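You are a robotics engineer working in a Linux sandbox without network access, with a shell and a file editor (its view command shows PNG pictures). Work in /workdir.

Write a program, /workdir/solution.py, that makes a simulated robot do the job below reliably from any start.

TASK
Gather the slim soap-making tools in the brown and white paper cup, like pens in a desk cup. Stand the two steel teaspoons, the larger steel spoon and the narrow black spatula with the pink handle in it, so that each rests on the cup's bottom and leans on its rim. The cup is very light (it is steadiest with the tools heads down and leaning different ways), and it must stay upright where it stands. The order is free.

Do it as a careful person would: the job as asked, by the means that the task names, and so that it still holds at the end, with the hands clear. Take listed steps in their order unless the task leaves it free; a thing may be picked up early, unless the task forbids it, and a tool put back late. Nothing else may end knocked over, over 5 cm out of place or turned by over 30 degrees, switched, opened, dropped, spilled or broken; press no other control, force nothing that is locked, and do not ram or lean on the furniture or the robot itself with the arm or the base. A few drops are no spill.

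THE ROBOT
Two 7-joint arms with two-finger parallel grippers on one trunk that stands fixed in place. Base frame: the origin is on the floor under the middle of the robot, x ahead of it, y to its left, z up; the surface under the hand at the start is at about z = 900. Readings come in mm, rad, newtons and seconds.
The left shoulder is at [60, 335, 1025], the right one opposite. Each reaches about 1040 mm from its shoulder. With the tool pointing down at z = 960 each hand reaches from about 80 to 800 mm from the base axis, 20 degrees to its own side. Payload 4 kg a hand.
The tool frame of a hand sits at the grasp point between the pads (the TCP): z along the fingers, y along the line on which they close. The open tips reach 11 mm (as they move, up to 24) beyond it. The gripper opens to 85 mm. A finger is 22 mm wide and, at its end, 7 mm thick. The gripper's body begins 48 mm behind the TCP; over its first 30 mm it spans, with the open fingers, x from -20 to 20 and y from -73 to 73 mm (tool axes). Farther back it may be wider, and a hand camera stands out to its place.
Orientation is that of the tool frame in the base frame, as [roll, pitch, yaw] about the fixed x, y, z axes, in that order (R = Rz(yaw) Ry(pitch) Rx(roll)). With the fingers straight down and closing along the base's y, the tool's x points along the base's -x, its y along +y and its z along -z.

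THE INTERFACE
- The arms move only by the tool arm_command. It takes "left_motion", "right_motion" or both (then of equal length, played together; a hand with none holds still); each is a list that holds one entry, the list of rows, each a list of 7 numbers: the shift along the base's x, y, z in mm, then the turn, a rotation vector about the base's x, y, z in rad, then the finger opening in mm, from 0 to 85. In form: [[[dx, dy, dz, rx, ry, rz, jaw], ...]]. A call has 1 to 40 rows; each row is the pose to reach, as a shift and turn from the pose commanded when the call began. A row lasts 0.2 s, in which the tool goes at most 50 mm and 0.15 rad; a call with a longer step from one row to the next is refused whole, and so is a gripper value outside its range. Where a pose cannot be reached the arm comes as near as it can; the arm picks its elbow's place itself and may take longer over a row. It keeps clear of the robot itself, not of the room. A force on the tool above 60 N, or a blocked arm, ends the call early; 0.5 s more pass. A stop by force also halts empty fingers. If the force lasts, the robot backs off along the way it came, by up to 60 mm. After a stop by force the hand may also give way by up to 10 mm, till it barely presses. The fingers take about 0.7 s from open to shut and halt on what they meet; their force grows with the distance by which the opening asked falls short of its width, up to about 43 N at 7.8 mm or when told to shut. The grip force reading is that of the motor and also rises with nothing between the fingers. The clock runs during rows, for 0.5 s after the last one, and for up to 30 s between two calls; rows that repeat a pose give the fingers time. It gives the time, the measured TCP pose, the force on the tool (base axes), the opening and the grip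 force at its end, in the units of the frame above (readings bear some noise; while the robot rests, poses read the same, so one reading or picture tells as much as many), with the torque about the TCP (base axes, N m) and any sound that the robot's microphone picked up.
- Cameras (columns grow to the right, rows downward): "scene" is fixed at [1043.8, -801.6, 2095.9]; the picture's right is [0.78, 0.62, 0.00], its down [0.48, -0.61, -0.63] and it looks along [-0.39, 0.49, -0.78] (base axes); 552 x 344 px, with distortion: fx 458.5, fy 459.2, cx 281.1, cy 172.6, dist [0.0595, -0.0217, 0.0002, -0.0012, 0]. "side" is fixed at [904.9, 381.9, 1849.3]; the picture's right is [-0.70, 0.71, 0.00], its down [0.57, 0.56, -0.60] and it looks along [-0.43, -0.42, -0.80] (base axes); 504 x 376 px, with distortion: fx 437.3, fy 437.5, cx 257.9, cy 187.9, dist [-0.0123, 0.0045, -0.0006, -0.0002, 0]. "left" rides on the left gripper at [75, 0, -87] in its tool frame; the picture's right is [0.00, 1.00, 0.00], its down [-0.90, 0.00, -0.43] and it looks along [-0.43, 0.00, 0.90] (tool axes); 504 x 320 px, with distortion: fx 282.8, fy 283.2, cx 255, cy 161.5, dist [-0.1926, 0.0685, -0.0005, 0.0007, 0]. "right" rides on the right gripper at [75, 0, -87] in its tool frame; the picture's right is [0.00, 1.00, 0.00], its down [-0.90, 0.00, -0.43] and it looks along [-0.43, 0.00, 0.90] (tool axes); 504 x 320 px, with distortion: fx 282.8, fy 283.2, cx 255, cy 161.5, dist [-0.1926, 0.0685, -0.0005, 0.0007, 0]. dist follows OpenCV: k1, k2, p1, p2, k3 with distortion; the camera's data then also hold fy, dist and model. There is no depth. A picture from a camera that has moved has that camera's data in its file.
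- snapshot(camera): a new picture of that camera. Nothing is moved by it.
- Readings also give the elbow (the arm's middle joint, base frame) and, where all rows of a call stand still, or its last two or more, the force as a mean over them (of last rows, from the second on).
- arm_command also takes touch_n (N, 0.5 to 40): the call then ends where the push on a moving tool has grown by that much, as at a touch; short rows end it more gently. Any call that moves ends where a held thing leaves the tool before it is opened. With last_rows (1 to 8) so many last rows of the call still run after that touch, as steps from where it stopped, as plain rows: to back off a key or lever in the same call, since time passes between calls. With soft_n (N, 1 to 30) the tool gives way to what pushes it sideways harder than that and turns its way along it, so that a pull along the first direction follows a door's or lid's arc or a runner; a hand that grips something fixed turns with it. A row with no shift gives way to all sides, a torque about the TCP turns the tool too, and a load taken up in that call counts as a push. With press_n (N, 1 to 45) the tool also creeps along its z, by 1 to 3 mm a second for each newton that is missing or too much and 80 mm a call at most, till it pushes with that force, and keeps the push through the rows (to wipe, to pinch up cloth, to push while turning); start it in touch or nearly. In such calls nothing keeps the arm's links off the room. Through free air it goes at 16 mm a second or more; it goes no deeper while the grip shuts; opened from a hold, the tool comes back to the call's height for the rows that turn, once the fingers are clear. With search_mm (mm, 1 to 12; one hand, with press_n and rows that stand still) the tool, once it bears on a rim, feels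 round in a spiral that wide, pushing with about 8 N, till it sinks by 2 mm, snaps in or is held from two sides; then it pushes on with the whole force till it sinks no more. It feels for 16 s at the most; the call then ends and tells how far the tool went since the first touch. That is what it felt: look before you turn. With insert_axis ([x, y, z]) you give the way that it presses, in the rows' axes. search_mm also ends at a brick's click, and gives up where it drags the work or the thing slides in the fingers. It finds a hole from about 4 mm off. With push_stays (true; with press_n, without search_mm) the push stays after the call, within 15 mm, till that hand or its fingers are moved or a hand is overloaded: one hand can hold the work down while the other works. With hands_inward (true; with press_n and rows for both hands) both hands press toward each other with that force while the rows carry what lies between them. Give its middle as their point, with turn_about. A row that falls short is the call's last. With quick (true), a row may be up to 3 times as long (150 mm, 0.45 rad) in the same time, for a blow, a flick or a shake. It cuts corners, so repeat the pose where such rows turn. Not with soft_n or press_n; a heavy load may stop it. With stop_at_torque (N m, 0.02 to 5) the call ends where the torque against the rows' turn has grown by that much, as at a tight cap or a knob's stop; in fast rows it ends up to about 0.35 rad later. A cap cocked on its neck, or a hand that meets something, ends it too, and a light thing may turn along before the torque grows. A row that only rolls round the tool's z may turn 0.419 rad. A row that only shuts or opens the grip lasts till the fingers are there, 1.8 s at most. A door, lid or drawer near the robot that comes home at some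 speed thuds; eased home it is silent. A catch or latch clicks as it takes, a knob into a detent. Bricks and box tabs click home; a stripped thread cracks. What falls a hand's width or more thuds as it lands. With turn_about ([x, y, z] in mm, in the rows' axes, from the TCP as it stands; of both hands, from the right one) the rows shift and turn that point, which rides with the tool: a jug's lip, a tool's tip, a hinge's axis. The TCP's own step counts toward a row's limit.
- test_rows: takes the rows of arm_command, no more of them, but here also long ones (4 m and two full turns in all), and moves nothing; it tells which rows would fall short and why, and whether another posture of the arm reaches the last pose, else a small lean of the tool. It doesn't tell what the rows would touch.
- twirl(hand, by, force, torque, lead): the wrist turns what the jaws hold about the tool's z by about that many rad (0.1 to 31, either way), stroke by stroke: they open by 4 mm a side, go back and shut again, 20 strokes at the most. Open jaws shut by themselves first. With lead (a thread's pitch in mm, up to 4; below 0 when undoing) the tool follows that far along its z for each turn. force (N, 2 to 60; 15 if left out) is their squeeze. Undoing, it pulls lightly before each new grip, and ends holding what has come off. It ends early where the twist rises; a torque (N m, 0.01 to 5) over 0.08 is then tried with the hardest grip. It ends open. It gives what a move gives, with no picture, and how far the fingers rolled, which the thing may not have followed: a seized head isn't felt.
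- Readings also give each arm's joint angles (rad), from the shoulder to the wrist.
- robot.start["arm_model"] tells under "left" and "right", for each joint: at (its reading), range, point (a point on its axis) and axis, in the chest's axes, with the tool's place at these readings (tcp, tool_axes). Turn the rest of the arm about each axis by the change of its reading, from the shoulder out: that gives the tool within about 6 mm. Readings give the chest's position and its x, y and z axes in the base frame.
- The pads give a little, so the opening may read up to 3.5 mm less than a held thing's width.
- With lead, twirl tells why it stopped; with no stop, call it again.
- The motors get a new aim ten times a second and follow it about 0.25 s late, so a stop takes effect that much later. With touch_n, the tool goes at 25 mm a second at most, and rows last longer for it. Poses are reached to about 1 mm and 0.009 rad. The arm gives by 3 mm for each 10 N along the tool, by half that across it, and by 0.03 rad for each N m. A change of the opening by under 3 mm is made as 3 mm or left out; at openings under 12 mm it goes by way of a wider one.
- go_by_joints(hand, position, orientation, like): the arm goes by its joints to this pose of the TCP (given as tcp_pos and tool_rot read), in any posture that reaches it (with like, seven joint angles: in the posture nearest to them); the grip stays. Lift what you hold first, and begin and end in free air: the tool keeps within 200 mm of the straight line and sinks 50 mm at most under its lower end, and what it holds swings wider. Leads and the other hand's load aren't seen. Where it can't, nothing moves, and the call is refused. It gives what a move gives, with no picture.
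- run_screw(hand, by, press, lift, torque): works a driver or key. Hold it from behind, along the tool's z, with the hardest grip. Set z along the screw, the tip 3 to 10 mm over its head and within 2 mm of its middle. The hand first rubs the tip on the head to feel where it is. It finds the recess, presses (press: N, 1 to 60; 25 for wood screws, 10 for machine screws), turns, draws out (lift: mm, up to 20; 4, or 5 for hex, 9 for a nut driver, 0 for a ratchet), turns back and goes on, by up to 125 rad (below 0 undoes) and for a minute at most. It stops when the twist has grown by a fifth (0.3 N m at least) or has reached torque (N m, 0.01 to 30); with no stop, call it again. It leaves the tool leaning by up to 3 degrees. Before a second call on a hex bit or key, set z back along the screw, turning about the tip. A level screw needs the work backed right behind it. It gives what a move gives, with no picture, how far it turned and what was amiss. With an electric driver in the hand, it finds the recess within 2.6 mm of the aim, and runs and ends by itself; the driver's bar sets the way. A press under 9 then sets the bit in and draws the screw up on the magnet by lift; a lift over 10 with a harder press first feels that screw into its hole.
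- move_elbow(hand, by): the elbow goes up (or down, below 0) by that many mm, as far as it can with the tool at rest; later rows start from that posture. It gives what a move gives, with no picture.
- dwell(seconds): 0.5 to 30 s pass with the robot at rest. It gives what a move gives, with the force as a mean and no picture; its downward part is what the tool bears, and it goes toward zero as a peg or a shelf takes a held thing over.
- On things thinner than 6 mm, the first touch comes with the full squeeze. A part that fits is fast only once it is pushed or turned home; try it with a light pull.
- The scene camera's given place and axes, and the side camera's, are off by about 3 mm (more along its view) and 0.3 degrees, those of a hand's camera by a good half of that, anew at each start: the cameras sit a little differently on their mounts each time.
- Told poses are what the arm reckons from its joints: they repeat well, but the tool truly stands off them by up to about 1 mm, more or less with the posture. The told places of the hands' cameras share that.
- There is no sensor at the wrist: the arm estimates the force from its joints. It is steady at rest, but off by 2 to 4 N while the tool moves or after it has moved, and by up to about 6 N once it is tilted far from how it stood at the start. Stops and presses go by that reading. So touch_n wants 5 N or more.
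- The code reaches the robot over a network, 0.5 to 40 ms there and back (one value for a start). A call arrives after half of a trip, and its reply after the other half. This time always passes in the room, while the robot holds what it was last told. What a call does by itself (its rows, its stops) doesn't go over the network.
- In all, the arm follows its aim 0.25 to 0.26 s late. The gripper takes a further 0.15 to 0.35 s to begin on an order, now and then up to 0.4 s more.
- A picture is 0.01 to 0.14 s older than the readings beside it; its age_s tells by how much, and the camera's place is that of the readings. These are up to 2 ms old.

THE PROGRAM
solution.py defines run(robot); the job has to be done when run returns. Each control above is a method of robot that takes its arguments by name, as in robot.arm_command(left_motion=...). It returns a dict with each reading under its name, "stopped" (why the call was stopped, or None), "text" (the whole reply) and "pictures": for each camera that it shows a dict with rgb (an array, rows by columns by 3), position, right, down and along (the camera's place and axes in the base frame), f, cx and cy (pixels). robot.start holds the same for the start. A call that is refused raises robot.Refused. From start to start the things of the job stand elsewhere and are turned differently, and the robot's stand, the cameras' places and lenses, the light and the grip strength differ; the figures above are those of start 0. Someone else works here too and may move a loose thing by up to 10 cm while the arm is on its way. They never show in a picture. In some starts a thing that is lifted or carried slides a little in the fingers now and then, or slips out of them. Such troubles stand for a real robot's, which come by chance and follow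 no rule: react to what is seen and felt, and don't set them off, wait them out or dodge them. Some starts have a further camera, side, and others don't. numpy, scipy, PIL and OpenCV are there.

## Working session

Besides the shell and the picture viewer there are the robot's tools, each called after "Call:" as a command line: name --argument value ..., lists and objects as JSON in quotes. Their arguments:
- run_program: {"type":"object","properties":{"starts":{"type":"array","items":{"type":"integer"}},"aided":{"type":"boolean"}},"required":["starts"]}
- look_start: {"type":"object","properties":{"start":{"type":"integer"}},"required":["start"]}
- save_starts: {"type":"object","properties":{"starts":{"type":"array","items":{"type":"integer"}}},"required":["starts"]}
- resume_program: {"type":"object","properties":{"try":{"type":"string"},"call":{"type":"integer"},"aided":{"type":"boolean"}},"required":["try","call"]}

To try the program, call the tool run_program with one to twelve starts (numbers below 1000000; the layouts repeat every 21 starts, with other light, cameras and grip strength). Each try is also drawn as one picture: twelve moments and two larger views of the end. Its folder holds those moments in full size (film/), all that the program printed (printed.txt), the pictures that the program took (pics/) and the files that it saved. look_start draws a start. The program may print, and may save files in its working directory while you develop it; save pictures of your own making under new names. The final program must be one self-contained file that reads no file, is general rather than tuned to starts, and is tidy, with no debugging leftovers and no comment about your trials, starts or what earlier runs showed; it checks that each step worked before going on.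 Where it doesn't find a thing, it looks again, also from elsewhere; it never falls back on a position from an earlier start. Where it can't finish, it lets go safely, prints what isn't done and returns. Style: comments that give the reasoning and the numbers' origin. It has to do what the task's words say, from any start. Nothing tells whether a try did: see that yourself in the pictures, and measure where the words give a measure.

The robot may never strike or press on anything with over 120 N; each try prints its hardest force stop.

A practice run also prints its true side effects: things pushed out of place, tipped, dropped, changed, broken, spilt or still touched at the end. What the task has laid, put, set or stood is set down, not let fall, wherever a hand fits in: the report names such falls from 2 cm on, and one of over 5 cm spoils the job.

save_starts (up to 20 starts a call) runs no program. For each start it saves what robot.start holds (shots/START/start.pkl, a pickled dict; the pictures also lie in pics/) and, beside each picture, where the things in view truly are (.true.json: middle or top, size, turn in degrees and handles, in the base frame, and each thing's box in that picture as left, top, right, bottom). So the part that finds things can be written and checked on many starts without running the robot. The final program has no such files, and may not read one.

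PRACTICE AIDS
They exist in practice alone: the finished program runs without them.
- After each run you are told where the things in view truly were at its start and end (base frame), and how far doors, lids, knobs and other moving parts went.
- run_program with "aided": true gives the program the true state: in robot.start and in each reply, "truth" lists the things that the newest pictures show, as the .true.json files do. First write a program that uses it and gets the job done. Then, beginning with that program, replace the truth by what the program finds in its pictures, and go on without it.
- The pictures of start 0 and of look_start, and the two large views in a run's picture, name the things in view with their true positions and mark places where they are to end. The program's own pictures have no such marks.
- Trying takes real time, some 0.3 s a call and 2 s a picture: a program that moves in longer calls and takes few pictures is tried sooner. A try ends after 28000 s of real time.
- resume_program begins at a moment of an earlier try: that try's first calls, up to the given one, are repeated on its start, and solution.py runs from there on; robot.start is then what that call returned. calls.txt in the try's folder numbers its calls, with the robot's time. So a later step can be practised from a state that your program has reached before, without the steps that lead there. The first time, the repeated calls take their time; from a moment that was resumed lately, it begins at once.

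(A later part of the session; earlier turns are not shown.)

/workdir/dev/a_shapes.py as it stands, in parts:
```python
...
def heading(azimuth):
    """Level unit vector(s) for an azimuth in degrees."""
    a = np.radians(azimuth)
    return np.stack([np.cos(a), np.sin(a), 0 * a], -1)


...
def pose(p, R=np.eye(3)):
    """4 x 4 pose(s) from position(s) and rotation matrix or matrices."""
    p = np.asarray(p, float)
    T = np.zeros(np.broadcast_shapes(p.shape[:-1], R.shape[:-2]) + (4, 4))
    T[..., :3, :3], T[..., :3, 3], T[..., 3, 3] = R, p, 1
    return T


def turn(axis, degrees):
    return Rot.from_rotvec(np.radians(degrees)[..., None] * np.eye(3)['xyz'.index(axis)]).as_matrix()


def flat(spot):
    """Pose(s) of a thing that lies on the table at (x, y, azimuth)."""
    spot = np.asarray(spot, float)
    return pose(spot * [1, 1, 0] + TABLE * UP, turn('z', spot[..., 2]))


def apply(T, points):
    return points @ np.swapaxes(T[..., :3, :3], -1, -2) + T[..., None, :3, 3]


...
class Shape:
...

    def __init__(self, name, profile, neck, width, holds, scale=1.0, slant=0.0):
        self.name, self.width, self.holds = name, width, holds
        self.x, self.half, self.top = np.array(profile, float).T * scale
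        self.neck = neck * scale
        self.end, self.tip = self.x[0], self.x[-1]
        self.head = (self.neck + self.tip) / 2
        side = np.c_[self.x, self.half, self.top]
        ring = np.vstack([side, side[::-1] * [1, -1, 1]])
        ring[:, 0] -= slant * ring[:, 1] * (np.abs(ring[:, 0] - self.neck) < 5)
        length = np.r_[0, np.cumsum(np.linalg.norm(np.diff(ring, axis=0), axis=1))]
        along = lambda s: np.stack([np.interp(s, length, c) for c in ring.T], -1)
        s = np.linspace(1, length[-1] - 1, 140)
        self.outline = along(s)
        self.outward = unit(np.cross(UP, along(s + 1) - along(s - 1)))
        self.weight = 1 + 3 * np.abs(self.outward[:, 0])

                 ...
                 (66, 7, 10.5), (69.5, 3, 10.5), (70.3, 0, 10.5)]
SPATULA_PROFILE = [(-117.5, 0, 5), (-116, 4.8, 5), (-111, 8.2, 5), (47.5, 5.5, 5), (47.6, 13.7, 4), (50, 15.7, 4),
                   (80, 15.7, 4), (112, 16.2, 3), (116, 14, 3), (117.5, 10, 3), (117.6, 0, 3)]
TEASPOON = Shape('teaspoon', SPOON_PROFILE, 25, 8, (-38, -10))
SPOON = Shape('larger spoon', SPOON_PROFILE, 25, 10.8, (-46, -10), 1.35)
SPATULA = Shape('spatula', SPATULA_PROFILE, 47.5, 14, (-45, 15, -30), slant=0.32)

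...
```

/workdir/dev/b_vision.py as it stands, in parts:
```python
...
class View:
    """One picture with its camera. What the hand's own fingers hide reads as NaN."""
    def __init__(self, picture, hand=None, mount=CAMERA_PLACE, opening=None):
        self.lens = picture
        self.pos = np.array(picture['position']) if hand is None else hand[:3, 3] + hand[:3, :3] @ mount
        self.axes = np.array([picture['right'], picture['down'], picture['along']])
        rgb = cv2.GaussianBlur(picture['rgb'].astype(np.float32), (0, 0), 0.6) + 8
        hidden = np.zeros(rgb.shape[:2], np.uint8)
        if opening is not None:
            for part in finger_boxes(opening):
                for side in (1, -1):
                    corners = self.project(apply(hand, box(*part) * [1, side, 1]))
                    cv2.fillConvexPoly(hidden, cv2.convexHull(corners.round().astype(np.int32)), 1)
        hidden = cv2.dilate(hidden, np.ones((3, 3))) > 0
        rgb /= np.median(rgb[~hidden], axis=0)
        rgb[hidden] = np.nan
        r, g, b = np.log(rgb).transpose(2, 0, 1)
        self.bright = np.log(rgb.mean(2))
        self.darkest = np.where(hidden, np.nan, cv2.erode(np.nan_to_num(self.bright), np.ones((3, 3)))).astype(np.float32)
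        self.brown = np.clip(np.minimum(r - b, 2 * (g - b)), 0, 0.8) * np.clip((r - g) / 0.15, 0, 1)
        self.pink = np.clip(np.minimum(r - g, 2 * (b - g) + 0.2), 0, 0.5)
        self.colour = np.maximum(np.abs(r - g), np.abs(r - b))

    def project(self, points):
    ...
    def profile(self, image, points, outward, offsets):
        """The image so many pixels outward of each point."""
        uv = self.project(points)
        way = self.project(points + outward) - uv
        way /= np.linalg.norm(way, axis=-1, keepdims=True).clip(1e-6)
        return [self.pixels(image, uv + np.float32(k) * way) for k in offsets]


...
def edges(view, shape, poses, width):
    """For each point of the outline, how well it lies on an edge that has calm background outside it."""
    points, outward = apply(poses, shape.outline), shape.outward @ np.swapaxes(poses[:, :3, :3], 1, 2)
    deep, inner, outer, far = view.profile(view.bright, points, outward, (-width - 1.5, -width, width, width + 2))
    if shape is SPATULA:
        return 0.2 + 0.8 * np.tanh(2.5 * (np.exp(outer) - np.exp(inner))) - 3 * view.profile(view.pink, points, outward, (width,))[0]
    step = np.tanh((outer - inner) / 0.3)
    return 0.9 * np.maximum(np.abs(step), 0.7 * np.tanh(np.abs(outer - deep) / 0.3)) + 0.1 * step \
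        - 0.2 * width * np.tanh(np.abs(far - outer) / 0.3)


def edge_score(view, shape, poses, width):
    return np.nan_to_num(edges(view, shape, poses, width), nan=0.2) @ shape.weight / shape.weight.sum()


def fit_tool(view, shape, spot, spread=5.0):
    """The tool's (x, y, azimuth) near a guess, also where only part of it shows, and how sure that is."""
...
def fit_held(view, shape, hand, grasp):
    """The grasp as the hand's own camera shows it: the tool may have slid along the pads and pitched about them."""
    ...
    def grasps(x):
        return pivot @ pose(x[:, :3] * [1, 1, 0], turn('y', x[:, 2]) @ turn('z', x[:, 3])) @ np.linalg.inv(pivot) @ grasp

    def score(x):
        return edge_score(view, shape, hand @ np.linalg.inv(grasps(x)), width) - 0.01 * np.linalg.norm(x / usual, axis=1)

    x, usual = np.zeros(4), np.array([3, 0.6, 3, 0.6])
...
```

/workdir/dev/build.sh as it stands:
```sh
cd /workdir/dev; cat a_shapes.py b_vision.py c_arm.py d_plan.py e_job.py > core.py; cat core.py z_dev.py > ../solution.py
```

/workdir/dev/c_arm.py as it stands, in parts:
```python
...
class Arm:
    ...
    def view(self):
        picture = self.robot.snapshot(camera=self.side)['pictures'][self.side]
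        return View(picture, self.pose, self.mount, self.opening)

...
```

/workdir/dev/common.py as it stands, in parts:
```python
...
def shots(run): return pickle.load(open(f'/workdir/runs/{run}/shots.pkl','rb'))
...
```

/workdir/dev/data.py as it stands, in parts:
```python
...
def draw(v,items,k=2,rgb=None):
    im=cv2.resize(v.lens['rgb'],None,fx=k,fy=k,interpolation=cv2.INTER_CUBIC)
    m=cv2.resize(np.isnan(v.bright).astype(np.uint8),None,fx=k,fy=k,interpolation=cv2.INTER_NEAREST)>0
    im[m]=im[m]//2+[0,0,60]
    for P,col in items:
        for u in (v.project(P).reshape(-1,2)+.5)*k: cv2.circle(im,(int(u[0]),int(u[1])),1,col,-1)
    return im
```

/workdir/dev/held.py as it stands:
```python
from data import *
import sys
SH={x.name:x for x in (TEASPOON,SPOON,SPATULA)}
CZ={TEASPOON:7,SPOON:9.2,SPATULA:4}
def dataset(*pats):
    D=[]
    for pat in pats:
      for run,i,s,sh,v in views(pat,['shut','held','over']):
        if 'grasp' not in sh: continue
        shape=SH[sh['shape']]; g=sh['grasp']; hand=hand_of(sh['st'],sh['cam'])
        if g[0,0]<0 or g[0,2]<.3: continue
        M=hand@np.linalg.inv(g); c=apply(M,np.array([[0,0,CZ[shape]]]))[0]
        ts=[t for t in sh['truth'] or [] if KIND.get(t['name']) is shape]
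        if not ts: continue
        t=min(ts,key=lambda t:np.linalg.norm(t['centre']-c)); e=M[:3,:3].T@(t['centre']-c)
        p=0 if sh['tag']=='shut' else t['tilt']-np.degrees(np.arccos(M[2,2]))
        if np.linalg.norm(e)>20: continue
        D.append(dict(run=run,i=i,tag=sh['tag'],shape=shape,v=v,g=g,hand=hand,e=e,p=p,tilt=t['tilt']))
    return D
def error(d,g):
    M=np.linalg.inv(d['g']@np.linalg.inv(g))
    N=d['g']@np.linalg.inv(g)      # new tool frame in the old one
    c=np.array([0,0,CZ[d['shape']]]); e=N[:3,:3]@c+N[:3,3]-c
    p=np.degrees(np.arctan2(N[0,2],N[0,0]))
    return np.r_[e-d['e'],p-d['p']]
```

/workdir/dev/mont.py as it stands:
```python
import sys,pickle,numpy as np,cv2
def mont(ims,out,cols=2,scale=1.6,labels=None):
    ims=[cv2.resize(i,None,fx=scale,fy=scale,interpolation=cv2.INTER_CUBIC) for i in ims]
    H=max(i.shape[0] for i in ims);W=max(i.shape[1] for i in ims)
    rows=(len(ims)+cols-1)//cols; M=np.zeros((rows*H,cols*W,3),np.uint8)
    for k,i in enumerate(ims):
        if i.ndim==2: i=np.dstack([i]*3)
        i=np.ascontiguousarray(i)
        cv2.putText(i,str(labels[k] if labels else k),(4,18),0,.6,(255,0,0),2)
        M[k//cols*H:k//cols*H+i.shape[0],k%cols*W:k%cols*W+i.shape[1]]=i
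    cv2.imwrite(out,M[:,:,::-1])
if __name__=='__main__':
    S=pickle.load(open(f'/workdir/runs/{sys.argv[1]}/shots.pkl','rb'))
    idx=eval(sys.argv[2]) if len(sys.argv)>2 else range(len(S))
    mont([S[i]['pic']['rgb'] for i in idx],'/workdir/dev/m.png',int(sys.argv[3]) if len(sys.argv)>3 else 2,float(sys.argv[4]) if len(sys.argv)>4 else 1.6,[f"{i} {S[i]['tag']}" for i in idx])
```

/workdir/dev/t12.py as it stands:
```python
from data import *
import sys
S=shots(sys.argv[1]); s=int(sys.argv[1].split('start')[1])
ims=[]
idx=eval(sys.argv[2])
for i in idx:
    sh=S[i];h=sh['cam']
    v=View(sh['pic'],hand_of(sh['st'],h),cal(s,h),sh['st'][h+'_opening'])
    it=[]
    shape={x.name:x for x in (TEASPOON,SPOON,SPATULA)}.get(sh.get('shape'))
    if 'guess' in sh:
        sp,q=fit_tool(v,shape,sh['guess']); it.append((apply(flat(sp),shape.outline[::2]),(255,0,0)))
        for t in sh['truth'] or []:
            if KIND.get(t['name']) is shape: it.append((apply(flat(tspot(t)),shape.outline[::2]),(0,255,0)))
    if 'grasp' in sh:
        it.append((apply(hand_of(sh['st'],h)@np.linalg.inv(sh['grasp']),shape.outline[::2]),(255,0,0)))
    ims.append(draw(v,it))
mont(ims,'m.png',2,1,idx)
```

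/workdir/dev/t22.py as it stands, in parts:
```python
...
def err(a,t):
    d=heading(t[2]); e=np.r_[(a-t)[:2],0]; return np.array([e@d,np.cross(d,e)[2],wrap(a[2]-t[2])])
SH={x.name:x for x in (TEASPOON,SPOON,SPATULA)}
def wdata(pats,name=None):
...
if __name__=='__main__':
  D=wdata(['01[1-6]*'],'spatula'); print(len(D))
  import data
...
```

View /workdir/runs/016_start7/film.png

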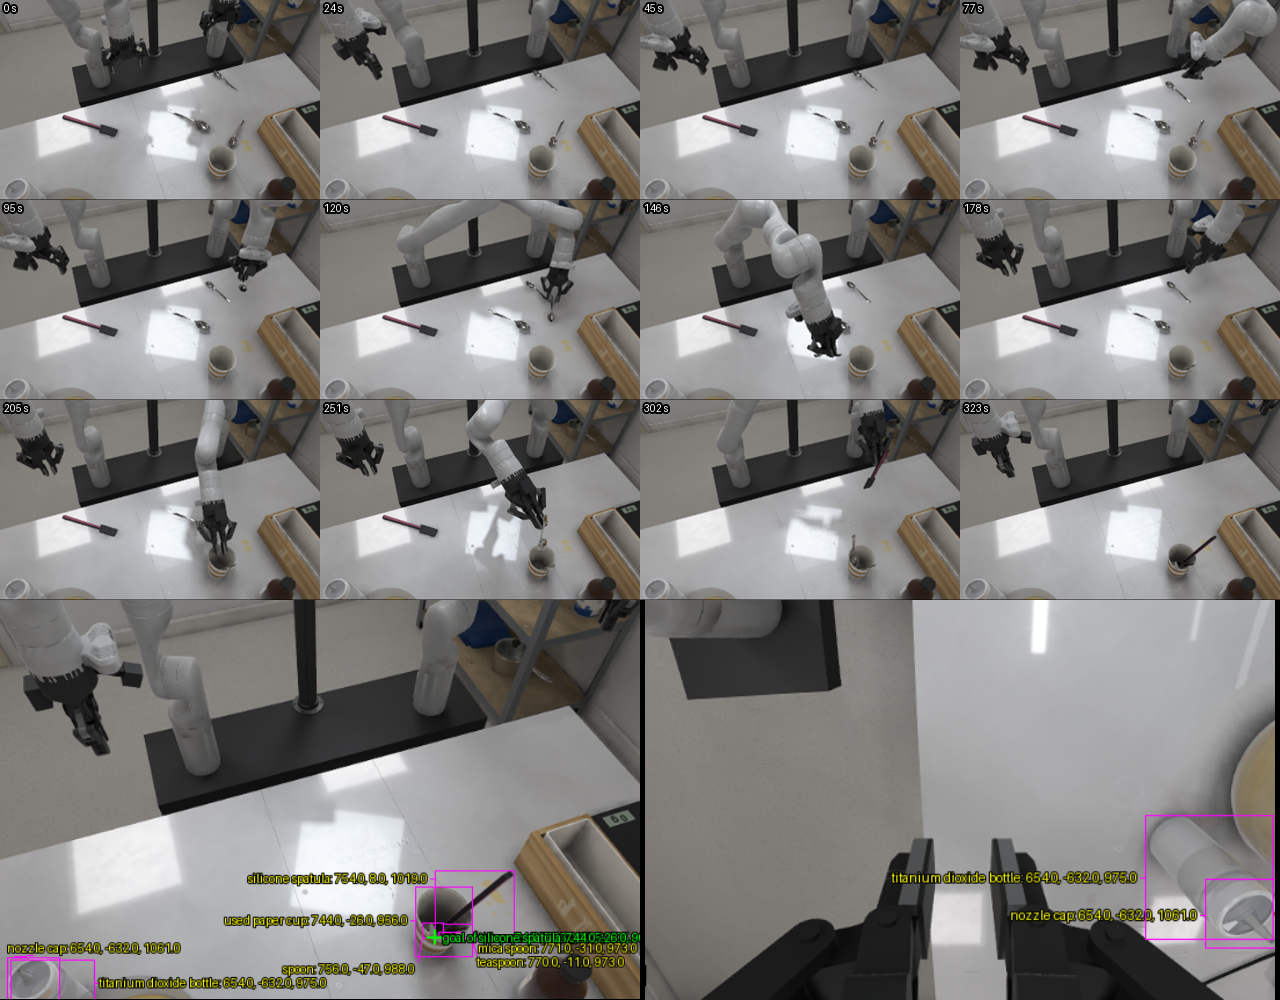

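```bash
cd /workdir/dev && python - <<'E'
import re
s=open('a_shapes.py').read()
s=s.replace("""    def __init__(self, name, profile, neck, width, holds, scale=1.0, slant=0.0):
        self.name, self.width, self.holds = name, width, holds
        self.x, self.half, self.top = np.array(profile, float).T * scale
""","""    def __init__(self, name, profile, neck, width, holds, scale=1.0, hook=0.0):
        self.name, self.width, self.holds = name, width, holds
        self.x, self.half, self.top = np.array(profile, float).T * scale
""")
s=s.replace("""        ring = np.vstack([side, side[::-1] * [1, -1, 1]])
        ring[:, 0] -= slant * ring[:, 1] * (np.abs(ring[:, 0] - self.neck) < 5)
""","""        ring = np.vstack([side - np.c_[hook + 0 * self.x, 0 * side[:, 1:]], side[::-1] * [1, -1, 1]])
""")
s=s.replace("""SPATULA_PROFILE = [(-117.5, 0, 5), (-116, 4.8, 5), (-111, 8.2, 5), (47.5, 5.5, 5), (47.6, 13.7, 4), (50, 15.7, 4),
                   (80, 15.7, 4), (112, 16.2, 3), (116, 14, 3), (117.5, 10, 3), (117.6, 0, 3)]""","""SPATULA_PROFILE = [(-117.5, 0, 5), (-116, 4.8, 5), (-111, 8.2, 5), (47.5, 5.5, 5), (51, 14, 3), (53.5, 16.8, 4),
                   (110, 16.8, 4), (115.5, 15, 4), (117.5, 10.5, 4), (117.6, 0, 4)]""")
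s=s.replace("slant=0.32)","hook=(0, 0, 0, -0.5, 8.5, 8.5, 0, 0, 0, 0))")
open('a_shapes.py','w').write(s)
s=open('b_vision.py').read()
s=s.replace("""        self.bright = np.log(rgb.mean(2))
""","""        self.bright = np.log(rgb.mean(2))
        self.green = np.exp(g)
""")
s=s.replace("""    deep, inner, outer, far = view.profile(view.bright, points, outward, (-width - 1.5, -width, width, width + 2))
    if shape is SPATULA:
        return 0.2 + 0.8 * np.tanh(2.5 * (np.exp(outer) - np.exp(inner))) - 3 * view.profile(view.pink, points, outward, (width,))[0]
""","""    if shape is SPATULA:
        inner, outer = view.profile(view.green, points, outward, (-width, width))
        return np.tanh(3 * (outer - inner))
    deep, inner, outer, far = view.profile(view.bright, points, outward, (-width - 1.5, -width, width, width + 2))
""")
open('b_vision.py','w').write(s)
E
sh build.sh; cat > t23.py <<'E'
from t22 import *
import data
D=wdata(['01[1-6]*'],'spatula'); print(len(D))
for hid in (.2,.5,.75):
    data.edge_score=lambda view,shape,poses,width: np.nan_to_num(edges(view, shape, poses, width), nan=hid) @ shape.weight / shape.weight.sum()
    rng=np.random.default_rng(1);O=[]
    for d in D:
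        sp,q=fit_tool(d['v'],SPATULA,d['t']+rng.normal(size=3)*[3,3,2]); 
        fq=max(fit_tool(d['v'],SPATULA,d['t']+np.r_[heading(d['t'][2]+k)[:2]*40,20])[1] for k in (90,)) if hid==.5 else 0
        O.append([*err(sp,d['t']),q,fq])
    O=np.array(O);print(hid,'mean',O[:,:3].mean(0),'rms',np.sqrt((O[:,:3]**2).mean(0)),'max',np.abs(O[:,:3]).max(0),'q',np.percentile(O[:,3],[0,10,50]),O[:,4].max())
E
time python t23.py
```

```text
49
0.2 mean [-0.69  0.08 -0.13] rms [2.01 0.52 0.27] max [7.98 1.5  0.58] q [0.42 0.6  0.68] 0.0
0.5 mean [-0.64  0.08 -0.12] rms [1.99 0.53 0.27] max [8.   1.53 0.58] q [0.42 0.6  0.68] 0.20385821660359701
0.75 mean [-0.16  0.06 -0.12] rms [2.85 0.5  0.27] max [13.62  1.22  0.58] q [0.41 0.6  0.68] 0.0
real	0m52.477s
user	0m32.136s
sys	0m2.380s
```

```bash
cd /workdir/dev && cat > t24.py <<'E'
from t22 import *
D=wdata(['01[36]*'],'spatula'); print(len(D))
rng=np.random.default_rng(1);R=[]
for d in D:
    sp,q=fit_tool(d['v'],SPATULA,d['t']+rng.normal(size=3)*[3,3,2]); R.append((q,d,sp))
R.sort(key=lambda r:r[0]); ims=[]
for q,d,sp in [R[0],R[3],R[10],R[-1]]:
    v=d['v']; e=edges(v,SPATULA,flat([sp]),1.5)[0]; print(d['run'],d['i'],q,err(sp,d['t']))
    P=apply(flat(sp),SPATULA.outline)
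    ims.append(draw(v,[(P[e>.8],(0,255,0)),(P[(e<=.8)&(e>.5)],(255,255,0)),(P[e<=.5],(255,0,0))],3)[:,450:1050])
    print(v.green[100,240:275].round(2))
mont(ims,'m.png',4,1)
E
python t24.py
```

```text
39
013_start7 56 0.419007681249603 [7.97 0.26 0.15]
[0.87 0.87 0.85 0.82 0.82 0.82 0.81 0.79 0.76 0.73 0.71 0.68 0.65 0.61 0.51 0.35 0.28 0.33 0.41 0.46 0.48 0.48 0.49 0.47 0.4  0.35 0.33 0.34 0.36 0.36 0.35 0.32 0.26 0.28 0.36]
013_start0 165 0.5899490281647327 [-0.1   0.06 -0.3 ]
[0.77 0.74 0.7  0.66 0.62 0.61 0.57 0.43 0.25 0.21 0.23 0.3  0.37 0.38 0.37 0.37 0.36 0.36 0.37 0.39 0.36 0.27 0.24 0.25 0.26 0.26 0.25 0.26 0.27 0.27 0.28 0.47 0.69 0.74 0.75]
016_start3 85 0.6312767191136137 [-2.17 -0.36 -0.2 ]
[0.49 0.28 0.24 0.22 0.26 0.36 0.38 0.36 0.35 0.34 0.34 0.34 0.34 0.35 0.34 0.24 0.23 0.23 0.24 0.24 0.25 0.24 0.24 0.23 0.23 0.29 0.5  0.62 0.63 0.62 0.63 0.66 0.68 0.7  0.73]
016_start3 91 0.832296880086263 [-0.92 -0.84 -0.1 ]
[0.27 0.27 0.27 0.27 0.28 0.27 0.28 0.29 0.27 0.26 0.27 0.28 0.27 0.27 0.27 0.27 0.26 0.25 0.26 0.27 0.26 0.26 0.27 0.27 0.27 0.27 0.26 0.26 0.27 0.27 0.27 0.25 0.25 0.26 0.26]
```

View /workdir/dev/m.png

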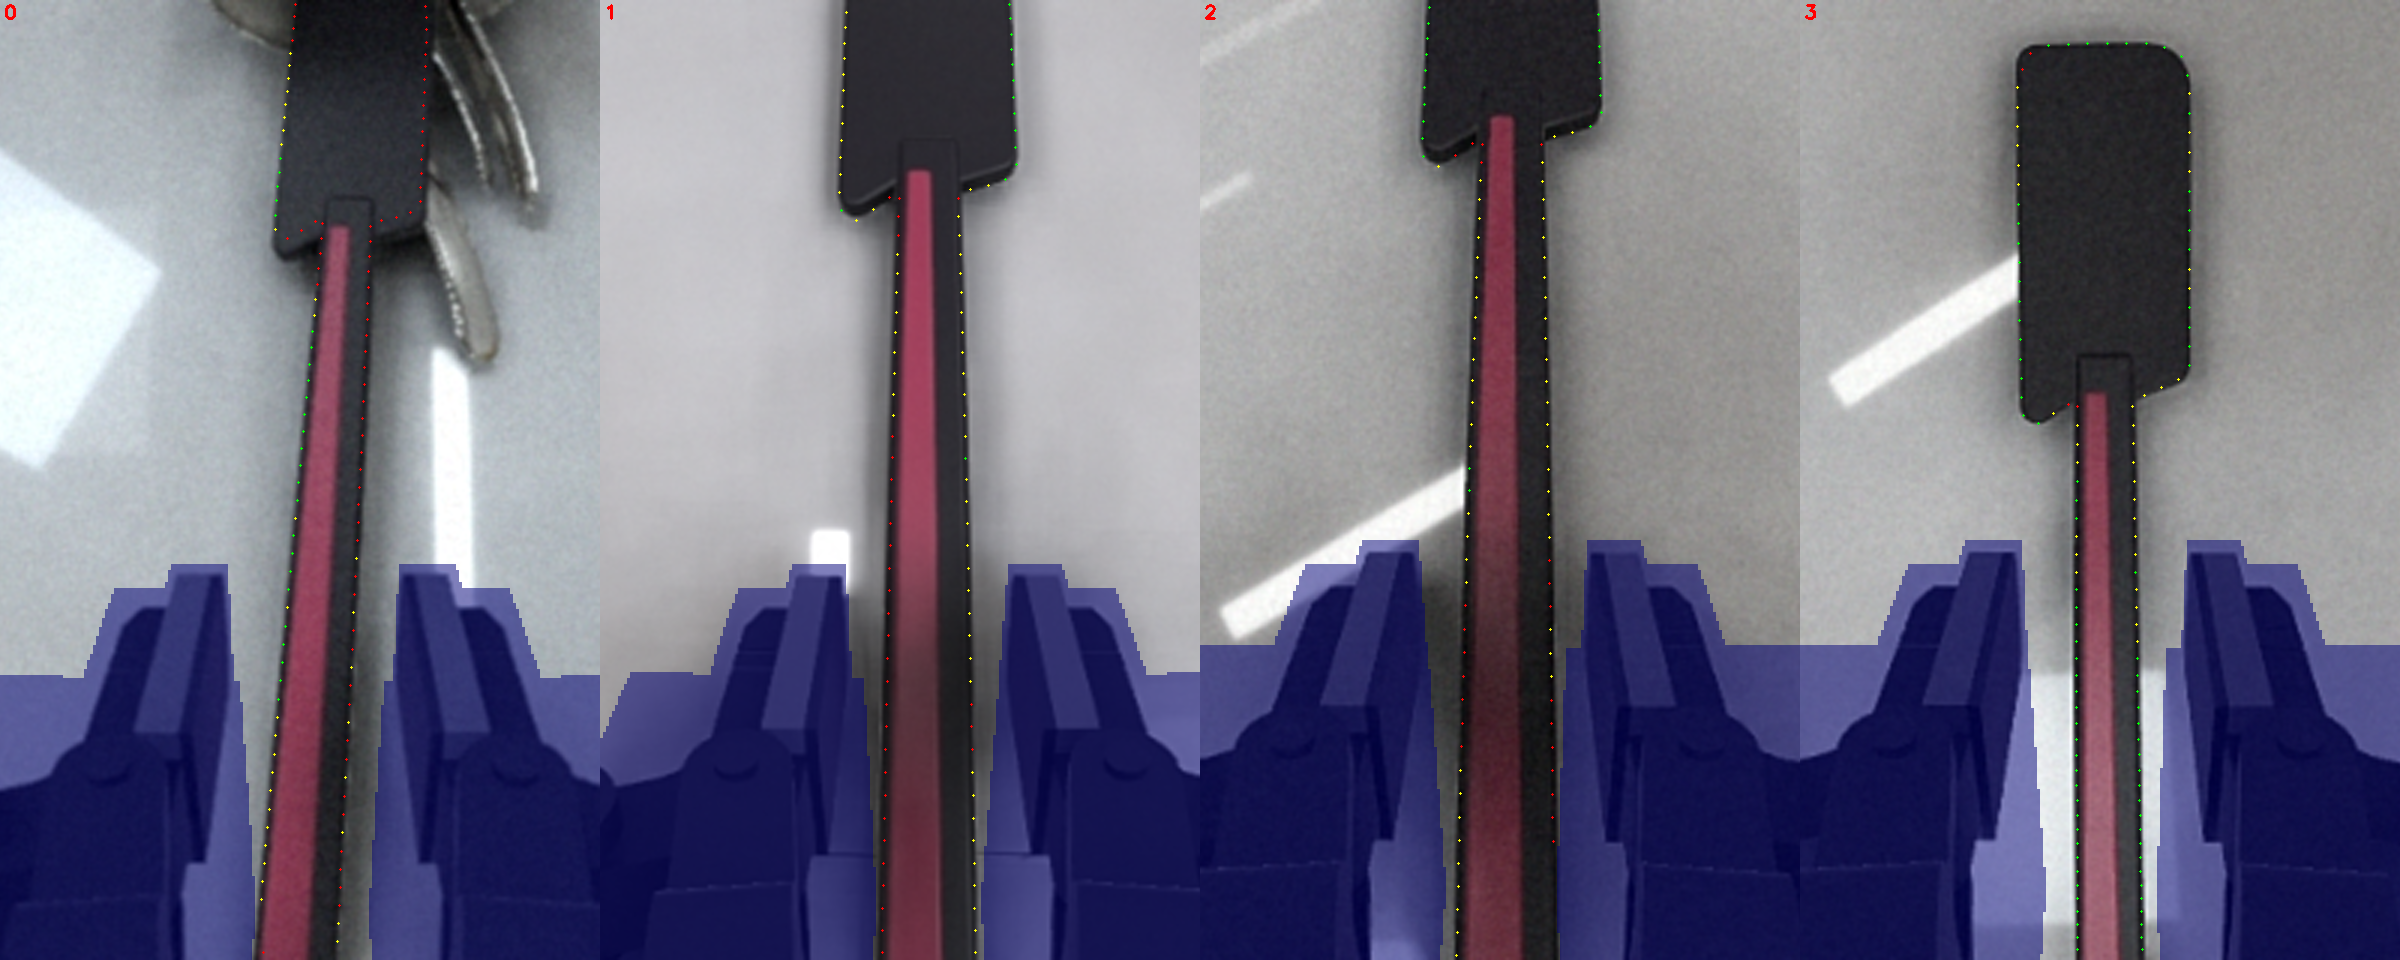

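```bash
cd /workdir/dev && sed -i 's/return np.tanh(3 \* (outer - inner))/return np.tanh(4 * (outer - inner))/' b_vision.py && sh build.sh && cat > t25.py <<'E'
from held import *
D=[d for d in dataset('013*','016*') if d['tag']!='shut']; print(len(D))
for d in D: d['u']=View(d['v'].lens); d['u'].pos=d['v'].pos
for shape in SH.values():
    E=[]
    for d in D:
        if d['shape'] is shape:
            e=error(d,fit_held(d['u'],shape,d['hand'],d['g'])); E.append(e)
            if (np.abs(e)>[3,2,3,2.5]).any(): print('   ',d['run'],d['i'],d['tag'],'before',-d['e'],round(-d['p'],1),'after',e)
    print(shape.name,len(E),np.mean(E,0),np.std(E,0),np.abs(E).max(0))
E
python t25.py & 
cat > t23.py <<'E'
from t22 import *
D=wdata(['01[1-6]*'],'spatula'); print(len(D))
rng=np.random.default_rng(1);O=[]
for d in D:
    sp,q=fit_tool(d['v'],SPATULA,d['t']+rng.normal(size=3)*[3,3,2]); 
    fq=max(fit_tool(d['v'],SPATULA,d['t']+np.r_[heading(d['t'][2]+k)[:2]*40,20])[1] for k in (90,))
    O.append([*err(sp,d['t']),q,fq])
O=np.array(O);print('WATCH mean',O[:,:3].mean(0),'rms',np.sqrt((O[:,:3]**2).mean(0)),'max',np.sort(np.abs(O[:,:3]),0)[-3:],'q',np.percentile(O[:,3],[0,10,50]),O[:,4].max())
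E
python t23.py; wait; cat t15.py
```

```text
55
    013_start14 20 over before [ 0.44  0.38 -1.22] -0.7 after [-1.07  0.23 -0.   -2.63]
    016_start14 58 over before [ 1.99 -0.19 -1.25] 1.1 after [ 1.64 -1.04 -2.46  2.94]
    016_start3 37 held before [-3.22  0.2   2.65] -56.6 after [ -2.53   0.32  -1.66 -50.21]
    016_start3 40 over before [-1.65 -0.22 -2.45] 7.5 after [-0.26 -0.29 -3.16  8.5 ]
teaspoon 30 [-0.53 -0.02 -0.32 -1.97] [0.94 0.59 0.91 9.15] [ 2.53  1.09  3.16 50.21]
    016_start3 66 held before [-0.19  0.9   0.92] -1.9 after [ 3.75  0.59 -4.58  4.4 ]
    016_start3 69 over before [ 4.21  1.16 -4.33] 6.3 after [ 5.26  1.02 -5.83  7.99]
larger spoon 12 [-0.21 -0.14 -0.19  0.76] [2.22 0.54 2.35 2.6 ] [5.26 1.02 5.83 7.99]
    013_start0 167 held before [-1.31 -0.49 -0.81] 0.4 after [ 5.03 -0.22 -5.8   5.97]
    013_start0 168 over before [-1.07 -0.27 -0.77] -0.1 after [ 1.99  0.06 -3.22  2.79]
    013_start14 51 held before [5.36 0.59 5.42] -5.6 after [ 2.84  0.6  -2.15  4.52]
    013_start14 52 over before [8.13 0.62 4.93] -5.2 after [ 5.34  0.72 -4.59  7.6 ]
    013_start3 92 held before [ 1.13 -0.18  3.04] -4.1 after [ 3.84  0.02 -2.83  2.95]
    013_start3 93 over before [ 1.32 -0.33  3.22] -3.4 after [ 6.04 -0.04 -4.53  5.45]
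    013_start7 54 held before [-1.63  0.65  3.22] -4.7 after [ 3.69  0.43 -4.77  4.34]
    013_start7 55 over before [-1.67  0.15  4.29] -4.4 after [ 3.34  0.14 -3.64  4.58]
    016_start14 115 held before [-0.14  0.5   4.53] -4.1 after [ 1.74  0.54 -1.62  3.38]
    016_start14 118 over before [-1.21 -0.1   0.47] 0.8 after [ 2.61 -0.32 -2.03  3.86]
    016_start3 113 over before [13.94 -0.26  2.89] 4.4 after [-1.3  -0.04  3.41 -1.02]
    016_start7 62 held before [4.25 0.33 3.13] -3.8 after [ 5.41  0.34 -5.54  6.84]
    016_start7 65 over before [-0.51  0.18 -0.67] 1.8 after [ 3.3   0.07 -3.21  5.22]
spatula 13 [ 3.37  0.18 -3.12  4.34] [1.87 0.31 2.28 2.07] [6.04 0.72 5.8  7.6 ]
49
WATCH mean [-0.85  0.08 -0.13] rms [1.68 0.53 0.27] max [[2.83 1.22 0.5 ]
 [2.99 1.25 0.51]
 [3.25 1.48 0.56]] q [0.5  0.71 0.78] 0.3119096643784467
from data import *
import sys,collections
def err(a,t):
    d=heading(t[2]); e=np.r_[(a-t)[:2],0]; return np.array([e@d,np.cross(d,e)[2],wrap(a[2]-t[2])])
R=collections.defaultdict(list)
for pat in sys.argv[1:]:
  for run,i,s,sh,v in views(pat):
    if i>13 or sh['cam'] not in('left','right') or sh['tag']=='watch': continue
    R[run,s]+=[(q,shape,sp,i) for q,shape,sp in find_tools(v)]
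for (run,s),F in R.items():
    T=truth(s); o=run+' '; used=set()
    for n,k in KIND.items():
        if n not in T: o+=n+'? '; continue
        t=tspot(T[n]); m=[(f[0],j) for j,f in enumerate(F) if f[1] is k and np.hypot(*(f[2]-t)[:2])<12 and abs(wrap(f[2][2]-t[2]))<12]
        used|={j for _,j in m}
        if not m: o+=f'| {n[:4]} MISS '; continue
        q,j=max(m); o+=f'| {n[:4]} {q:.2f} n{len(m)} {err(F[j][2],t).round(1)} '
    fa=sorted([f for j,f in enumerate(F) if j not in used],key=lambda f:-f[0])
    on=lambda f:min(np.hypot(*(f[2]-tspot(T[n]))[:2]) for n in KIND if n in T)<45
    print(o,'\n      false',[(round(f[0],2),f[1].name[:3],f[2].round().tolist()) for f in fa if not on(f)][:2],'wrong kind',[(round(f[0],2),f[1].name[:3]) for f in fa if on(f)][:2])
```

```bash
cd /workdir/dev && cat > t26.py <<'E'
from held import *
import data
D=[d for d in dataset('013*','016*') if d['tag']!='shut' and d['shape'] is SPATULA and abs(d['e'][0])<12]; print(len(D))
ims=[]
for d in D: d['u']=View(d['v'].lens); d['u'].pos=d['v'].pos
def truepose(d):
    c=np.array([0,0,4.]); N=pose(c+d['e'],turn('y',np.array(d['p'])))@pose(-c)
    return d['hand']@np.linalg.inv(d['g'])@N
for d in D[::2]:
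    T=truepose(d); v=d['u']
    X,Y=np.meshgrid(np.arange(-30,130,1/7),np.arange(24,-24,-1/7))
    uv=v.project(apply(T,np.stack([X,Y,0*X+4.5],-1).reshape(-1,3))).reshape(*X.shape,2)
    im=cv2.remap(v.lens['rgb'],uv,None,cv2.INTER_CUBIC); im=(255*(im/255.)**.6).astype(np.uint8)
    for p in SPATULA.outline: cv2.circle(im,(int((p[0]+30)*7),int((24-p[1])*7)),2,(0,255,0),-1)
    ims.append(im); print(d['run'],d['i'],d['e'],d['p'],np.linalg.inv(T)@np.r_[v.pos,1])
mont(ims,'m.png',2,.9)
E
python t26.py
```

```text
12
013_start0 167 [1.31 0.49 0.81] -0.4105680032447623 [-37.5    1.04 142.41   1.  ]
013_start14 51 [-5.36 -0.59 -5.42] 5.609381992481474 [-33.03  -0.44 141.07   1.  ]
013_start3 92 [-1.13  0.18 -3.04] 4.0782150024449635 [-47.7   -2.28 138.51   1.  ]
013_start7 54 [ 1.63 -0.65 -3.22] 4.706190792362449 [-49.76   0.2  138.61   1.  ]
016_start14 115 [ 0.14 -0.5  -4.53] 4.094253116055789 [-33.87  -0.53 140.3    1.  ]
016_start7 62 [-4.25 -0.33 -3.13] 3.8212587258958166 [-41.77  -0.12 139.36   1.  ]
```

View /workdir/dev/m.png

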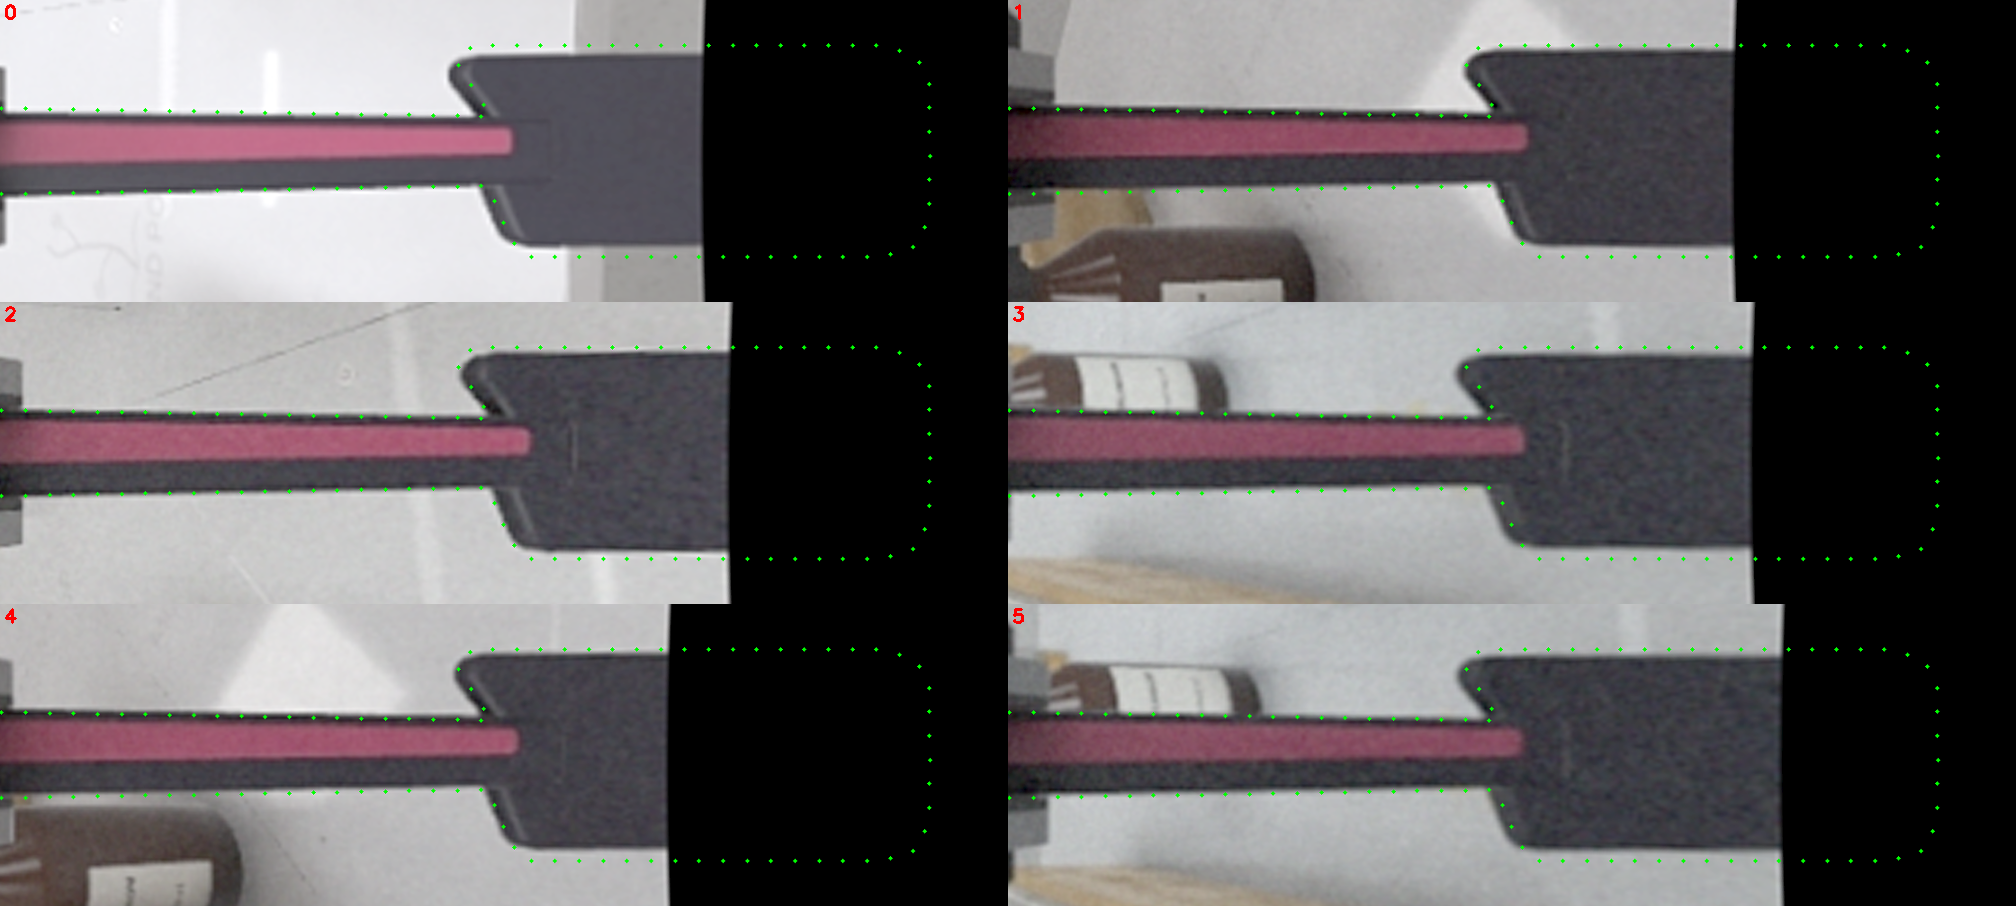

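```bash
cd /workdir/dev && python - <<'E'
from data import *
S=shots('016_start7')
print([(i,s['tag']) for i,s in enumerate(S) if i>56])
ims=[S[i]['pic']['rgb'][:200,190:320] for i in (60,61,62,65)]
mont(ims,'m.png',4,4,['watch','shut','held','over'])
for i in (60,61,62,65):
    print(i,S[i]['st'][S[i]['cam']+'_tcp_pos'],[t for t in S[i]['truth'] if 'spat' in t['name']])
E
```

```text
[(57, 'watch'), (58, 'watch'), (59, 'watch'), (60, 'watch'), (61, 'shut'), (62, 'held'), (63, 'cup_has_moved'), (64, 'cup_has_moved'), (65, 'over'), (66, 'stand'), (67, 'finish'), (68, 'finish')]
60 [383.7, -457.8, 932.5] [{'name': 'silicone spatula', 'centre': [414.0, -420.0, 904.0], 'size': [235.0, 34.0, 8.0], 'yaw': -128.0, 'tilt': 0, 'foot_top_z': [900.0, 908.0]}]
61 [380.1, -462.8, 926.2] [{'name': 'silicone spatula', 'centre': [414.0, -420.0, 904.0], 'size': [235.0, 34.0, 8.0], 'yaw': -128.0, 'tilt': 0, 'foot_top_z': [900.0, 908.0]}]
62 [495.2, 126.4, 1170.1] [{'name': 'silicone spatula', 'centre': [510.0, 126.0, 1120.0], 'size': [235.0, 34.0, 8.0], 'yaw': -1.0, 'tilt': 81, 'foot_top_z': [1004.0, 1237.0]}]
65 [702.0, 20.7, 1189.5] [{'name': 'silicone spatula', 'centre': [730.0, 5.0, 1149.0], 'size': [235.0, 34.0, 8.0], 'yaw': 112.0, 'tilt': 98, 'foot_top_z': [1032.0, 1265.0]}]
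```

View /workdir/dev/m.png

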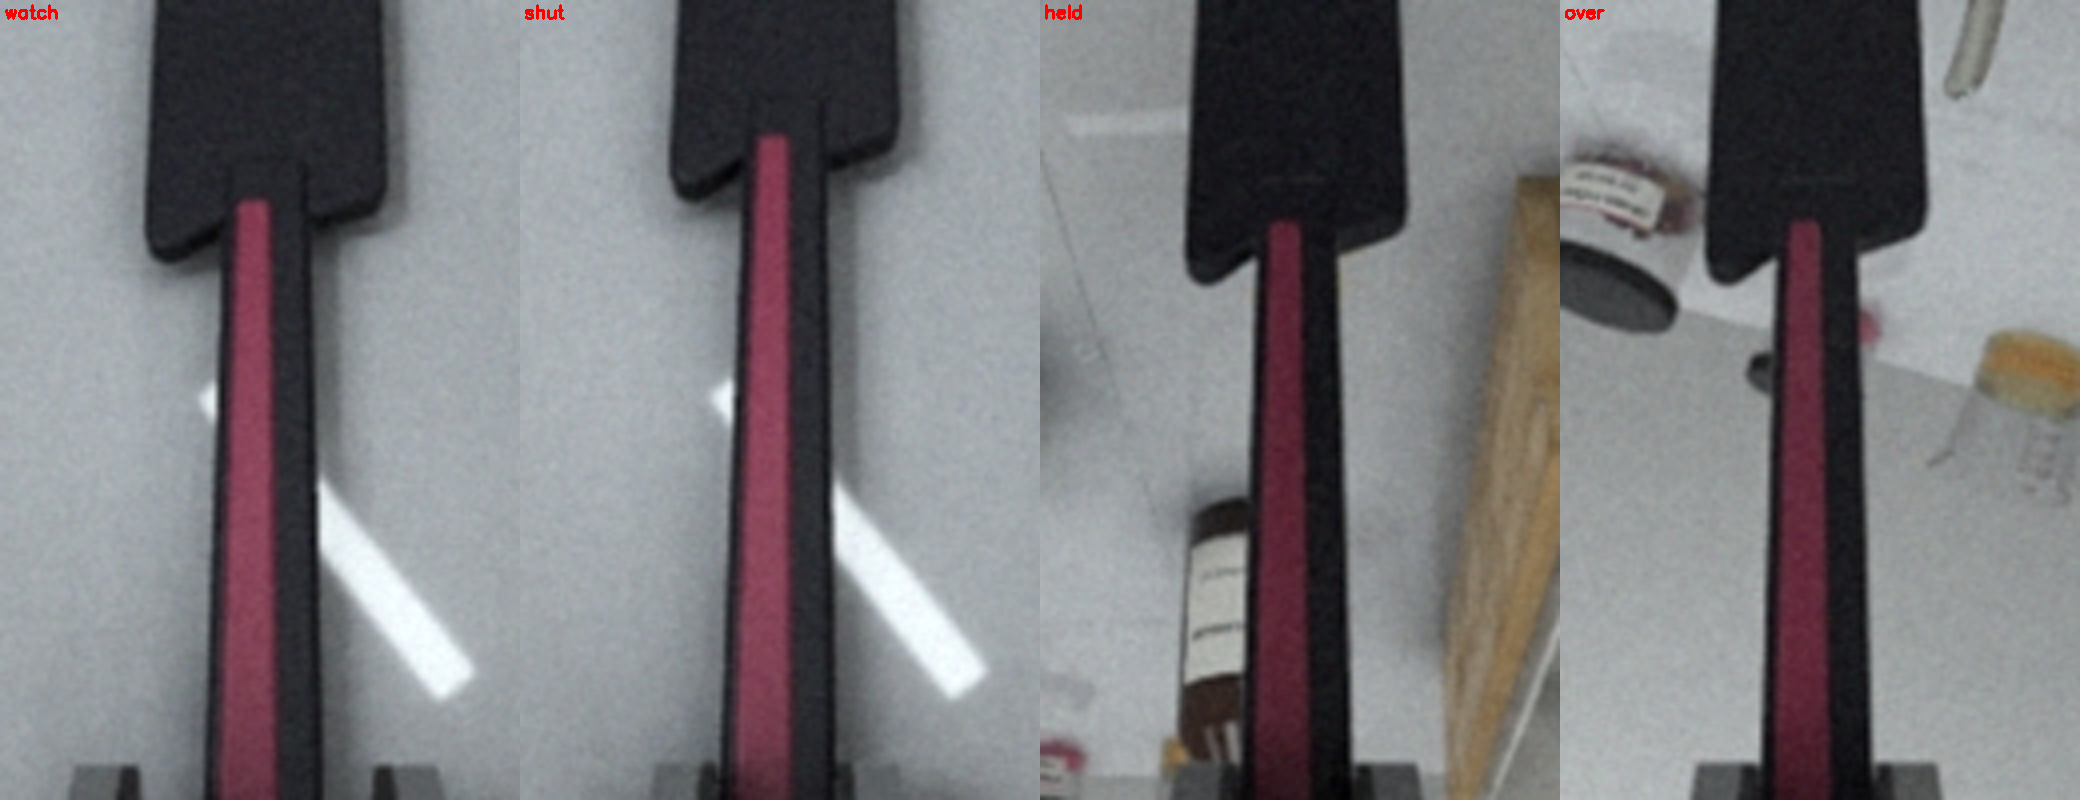

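```bash
cd /workdir/dev && python - <<'E'
s=open('a_shapes.py').read()
s=s.replace("scale=1.0, hook=0.0):\n        self.name, self.width, self.holds = name, width, holds","scale=1.0, hook=0.0, squeezed=1.0):\n        self.name, self.width, self.holds, self.squeezed = name, width, holds, squeezed")
s=s.replace("8.5, 8.5, 0, 0, 0, 0))","8.5, 8.5, 0, 0, 0, 0), squeezed=0.915)")
open('a_shapes.py','w').write(s)
s=open('b_vision.py').read()
s=s.replace("""        return edge_score(view, shape, hand @ np.linalg.inv(grasps(x)), width) - 0.01 * np.linalg.norm(x / usual, axis=1)
""","""        poses = hand @ np.linalg.inv(grasps(x)) @ np.diag([1, shape.squeezed, 1, 1])
        return edge_score(view, shape, poses, width) - 0.01 * np.linalg.norm(x / usual, axis=1)
""")
open('b_vision.py','w').write(s)
E
sh build.sh; python t25.py; python t12.py 016_start3 "[64,65,66,69]"; grep -n "266.1" -A22 ../runs/016_start3/log.txt | cut -c1-230 | tail -24
```

```text
55
    013_start14 20 over before [ 0.44  0.38 -1.22] -0.7 after [-1.07  0.23 -0.   -2.63]
    016_start14 58 over before [ 1.99 -0.19 -1.25] 1.1 after [ 1.64 -1.04 -2.46  2.94]
    016_start3 37 held before [-3.22  0.2   2.65] -56.6 after [ -2.53   0.32  -1.66 -50.21]
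    016_start3 40 over before [-1.65 -0.22 -2.45] 7.5 after [-0.26 -0.29 -3.16  8.5 ]
teaspoon 30 [-0.53 -0.02 -0.32 -1.97] [0.94 0.59 0.91 9.15] [ 2.53  1.09  3.16 50.21]
    016_start3 66 held before [-0.19  0.9   0.92] -1.9 after [ 3.75  0.59 -4.58  4.4 ]
    016_start3 69 over before [ 4.21  1.16 -4.33] 6.3 after [ 5.26  1.02 -5.83  7.99]
larger spoon 12 [-0.21 -0.14 -0.19  0.76] [2.22 0.54 2.35 2.6 ] [5.26 1.02 5.83 7.99]
    016_start3 113 over before [13.94 -0.26  2.89] 4.4 after [-0.29 -0.18  3.46 -0.61]
spatula 13 [-0.25  0.18  0.12  0.77] [0.79 0.33 1.4  0.89] [2.25 0.74 3.46 1.91]
98: 266.1 found larger spoon 1.42 [633.5 -99.6 270.4] #60
99: 266.1 fill larger spoon 0.27 left 38 else 0.13 0.2 #60
100- 283.9   watch [ 633.1 -101.4  270.2] q 0.57 err [-0.9 -2.4  0.2] #61
101- 284.8   watch [634.5 -99.5 271.5] q 0.61 err [ 0.5 -0.5  1.5] #62
102- 286.4   watch [634.  -99.8 271.6] q 0.59 err [-0.  -0.8  1.6] #63
103- 287.3   watch [634.3 -99.6 271.7] q 0.61 err [ 0.3 -0.6  1.7] #64
104- 290.0 STOP arm_command stopped in row 10 (left hand): the force on the tool changed by as much as was asked; the 
105- 290.0 touch 0.32 True #64
106- 292.2 shut left open 10.9 true-est(tool axes) [-0.5 -0.4 -1.4] tilt 13.93 T 14 q [ 0.3  0.8 -0.1  1.2 -0.7  1.   1.6] #65
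107- 294.2 entry 3.47 [ 0.2  0.7 -1.1  0.7  0.9  1.4  2.7] 0 [ 671.5  -35.4 1174.2] #65
108- 294.2 REFUSED go_by_joints it found no way there; nothing moved
109- 300.3 pre left open 10.9 true-est(tool axes) [ 0.2 -0.9 -0.9] tilt 1.93 T 72 q [ 0.5  0.6 -0.1  0.7  0.2  1.2  3. ] #66
110- 300.3 held left open 10.9 true-est(tool axes) [-4.2 -0.6  4.1] tilt -4.4 T 72 q [ 0.5  0.6 -0.1  0.7  0.2  1.2  3. ] #66
111- 300.3 cup [884.7  -1.6] 1.0 err [-1.3 -1.6] #66
112- 302.6 fixed 0.35 [ 2.4 -5.2] 0.94 [-0.6  8.6] #68
113- 302.6 pre left open 10.9 true-est(tool axes) [-4.2 -1.2  4.3] tilt -6.28 T 94 q [ 0.1  0.7 -0.5  0.8  0.4  0.7  3.1] #69
114- 302.6 over left open 10.9 true-est(tool axes) [-5.4 -1.   5.7] tilt -7.98 T 94 q [ 0.1  0.7 -0.5  0.8  0.4  0.7  3.1] #69
115- 310.3 down -0.16 left open 10.4 true-est(tool axes) [-5.3 -0.4  7.8] tilt -11.21 T 89 q [ 0.   0.8 -0.6  1.1  0.7  0.4  2.8] 
116-           cup [871.0, 13.0] tilt 0 | mica r19 az18 z61 foot-2 t122 | teas r18 az-71 z64 foot-6 t70 | spoo r18 az164 z100 foot6 t89 #69
117- 316.4 cup [869.3  11.7] 0.99 err [-1.7 -1.3] #70
118- 316.4 after 0.26 
119-           cup [871.0, 13.0] tilt 0 | mica r24 az12 z63 foot-4 t116 | teas r23 az-56 z66 foot-4 t74 | spoo r23 az-31 z82 foot-7 t63 #70
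120- 316.4 fill spatula 0.08 right 35 else 0.0 0.07 #70
121- 325.8   watch [ 607.7 -322.   328.3] q 0.52 err [-2.3  1.  -0.7] #71
```

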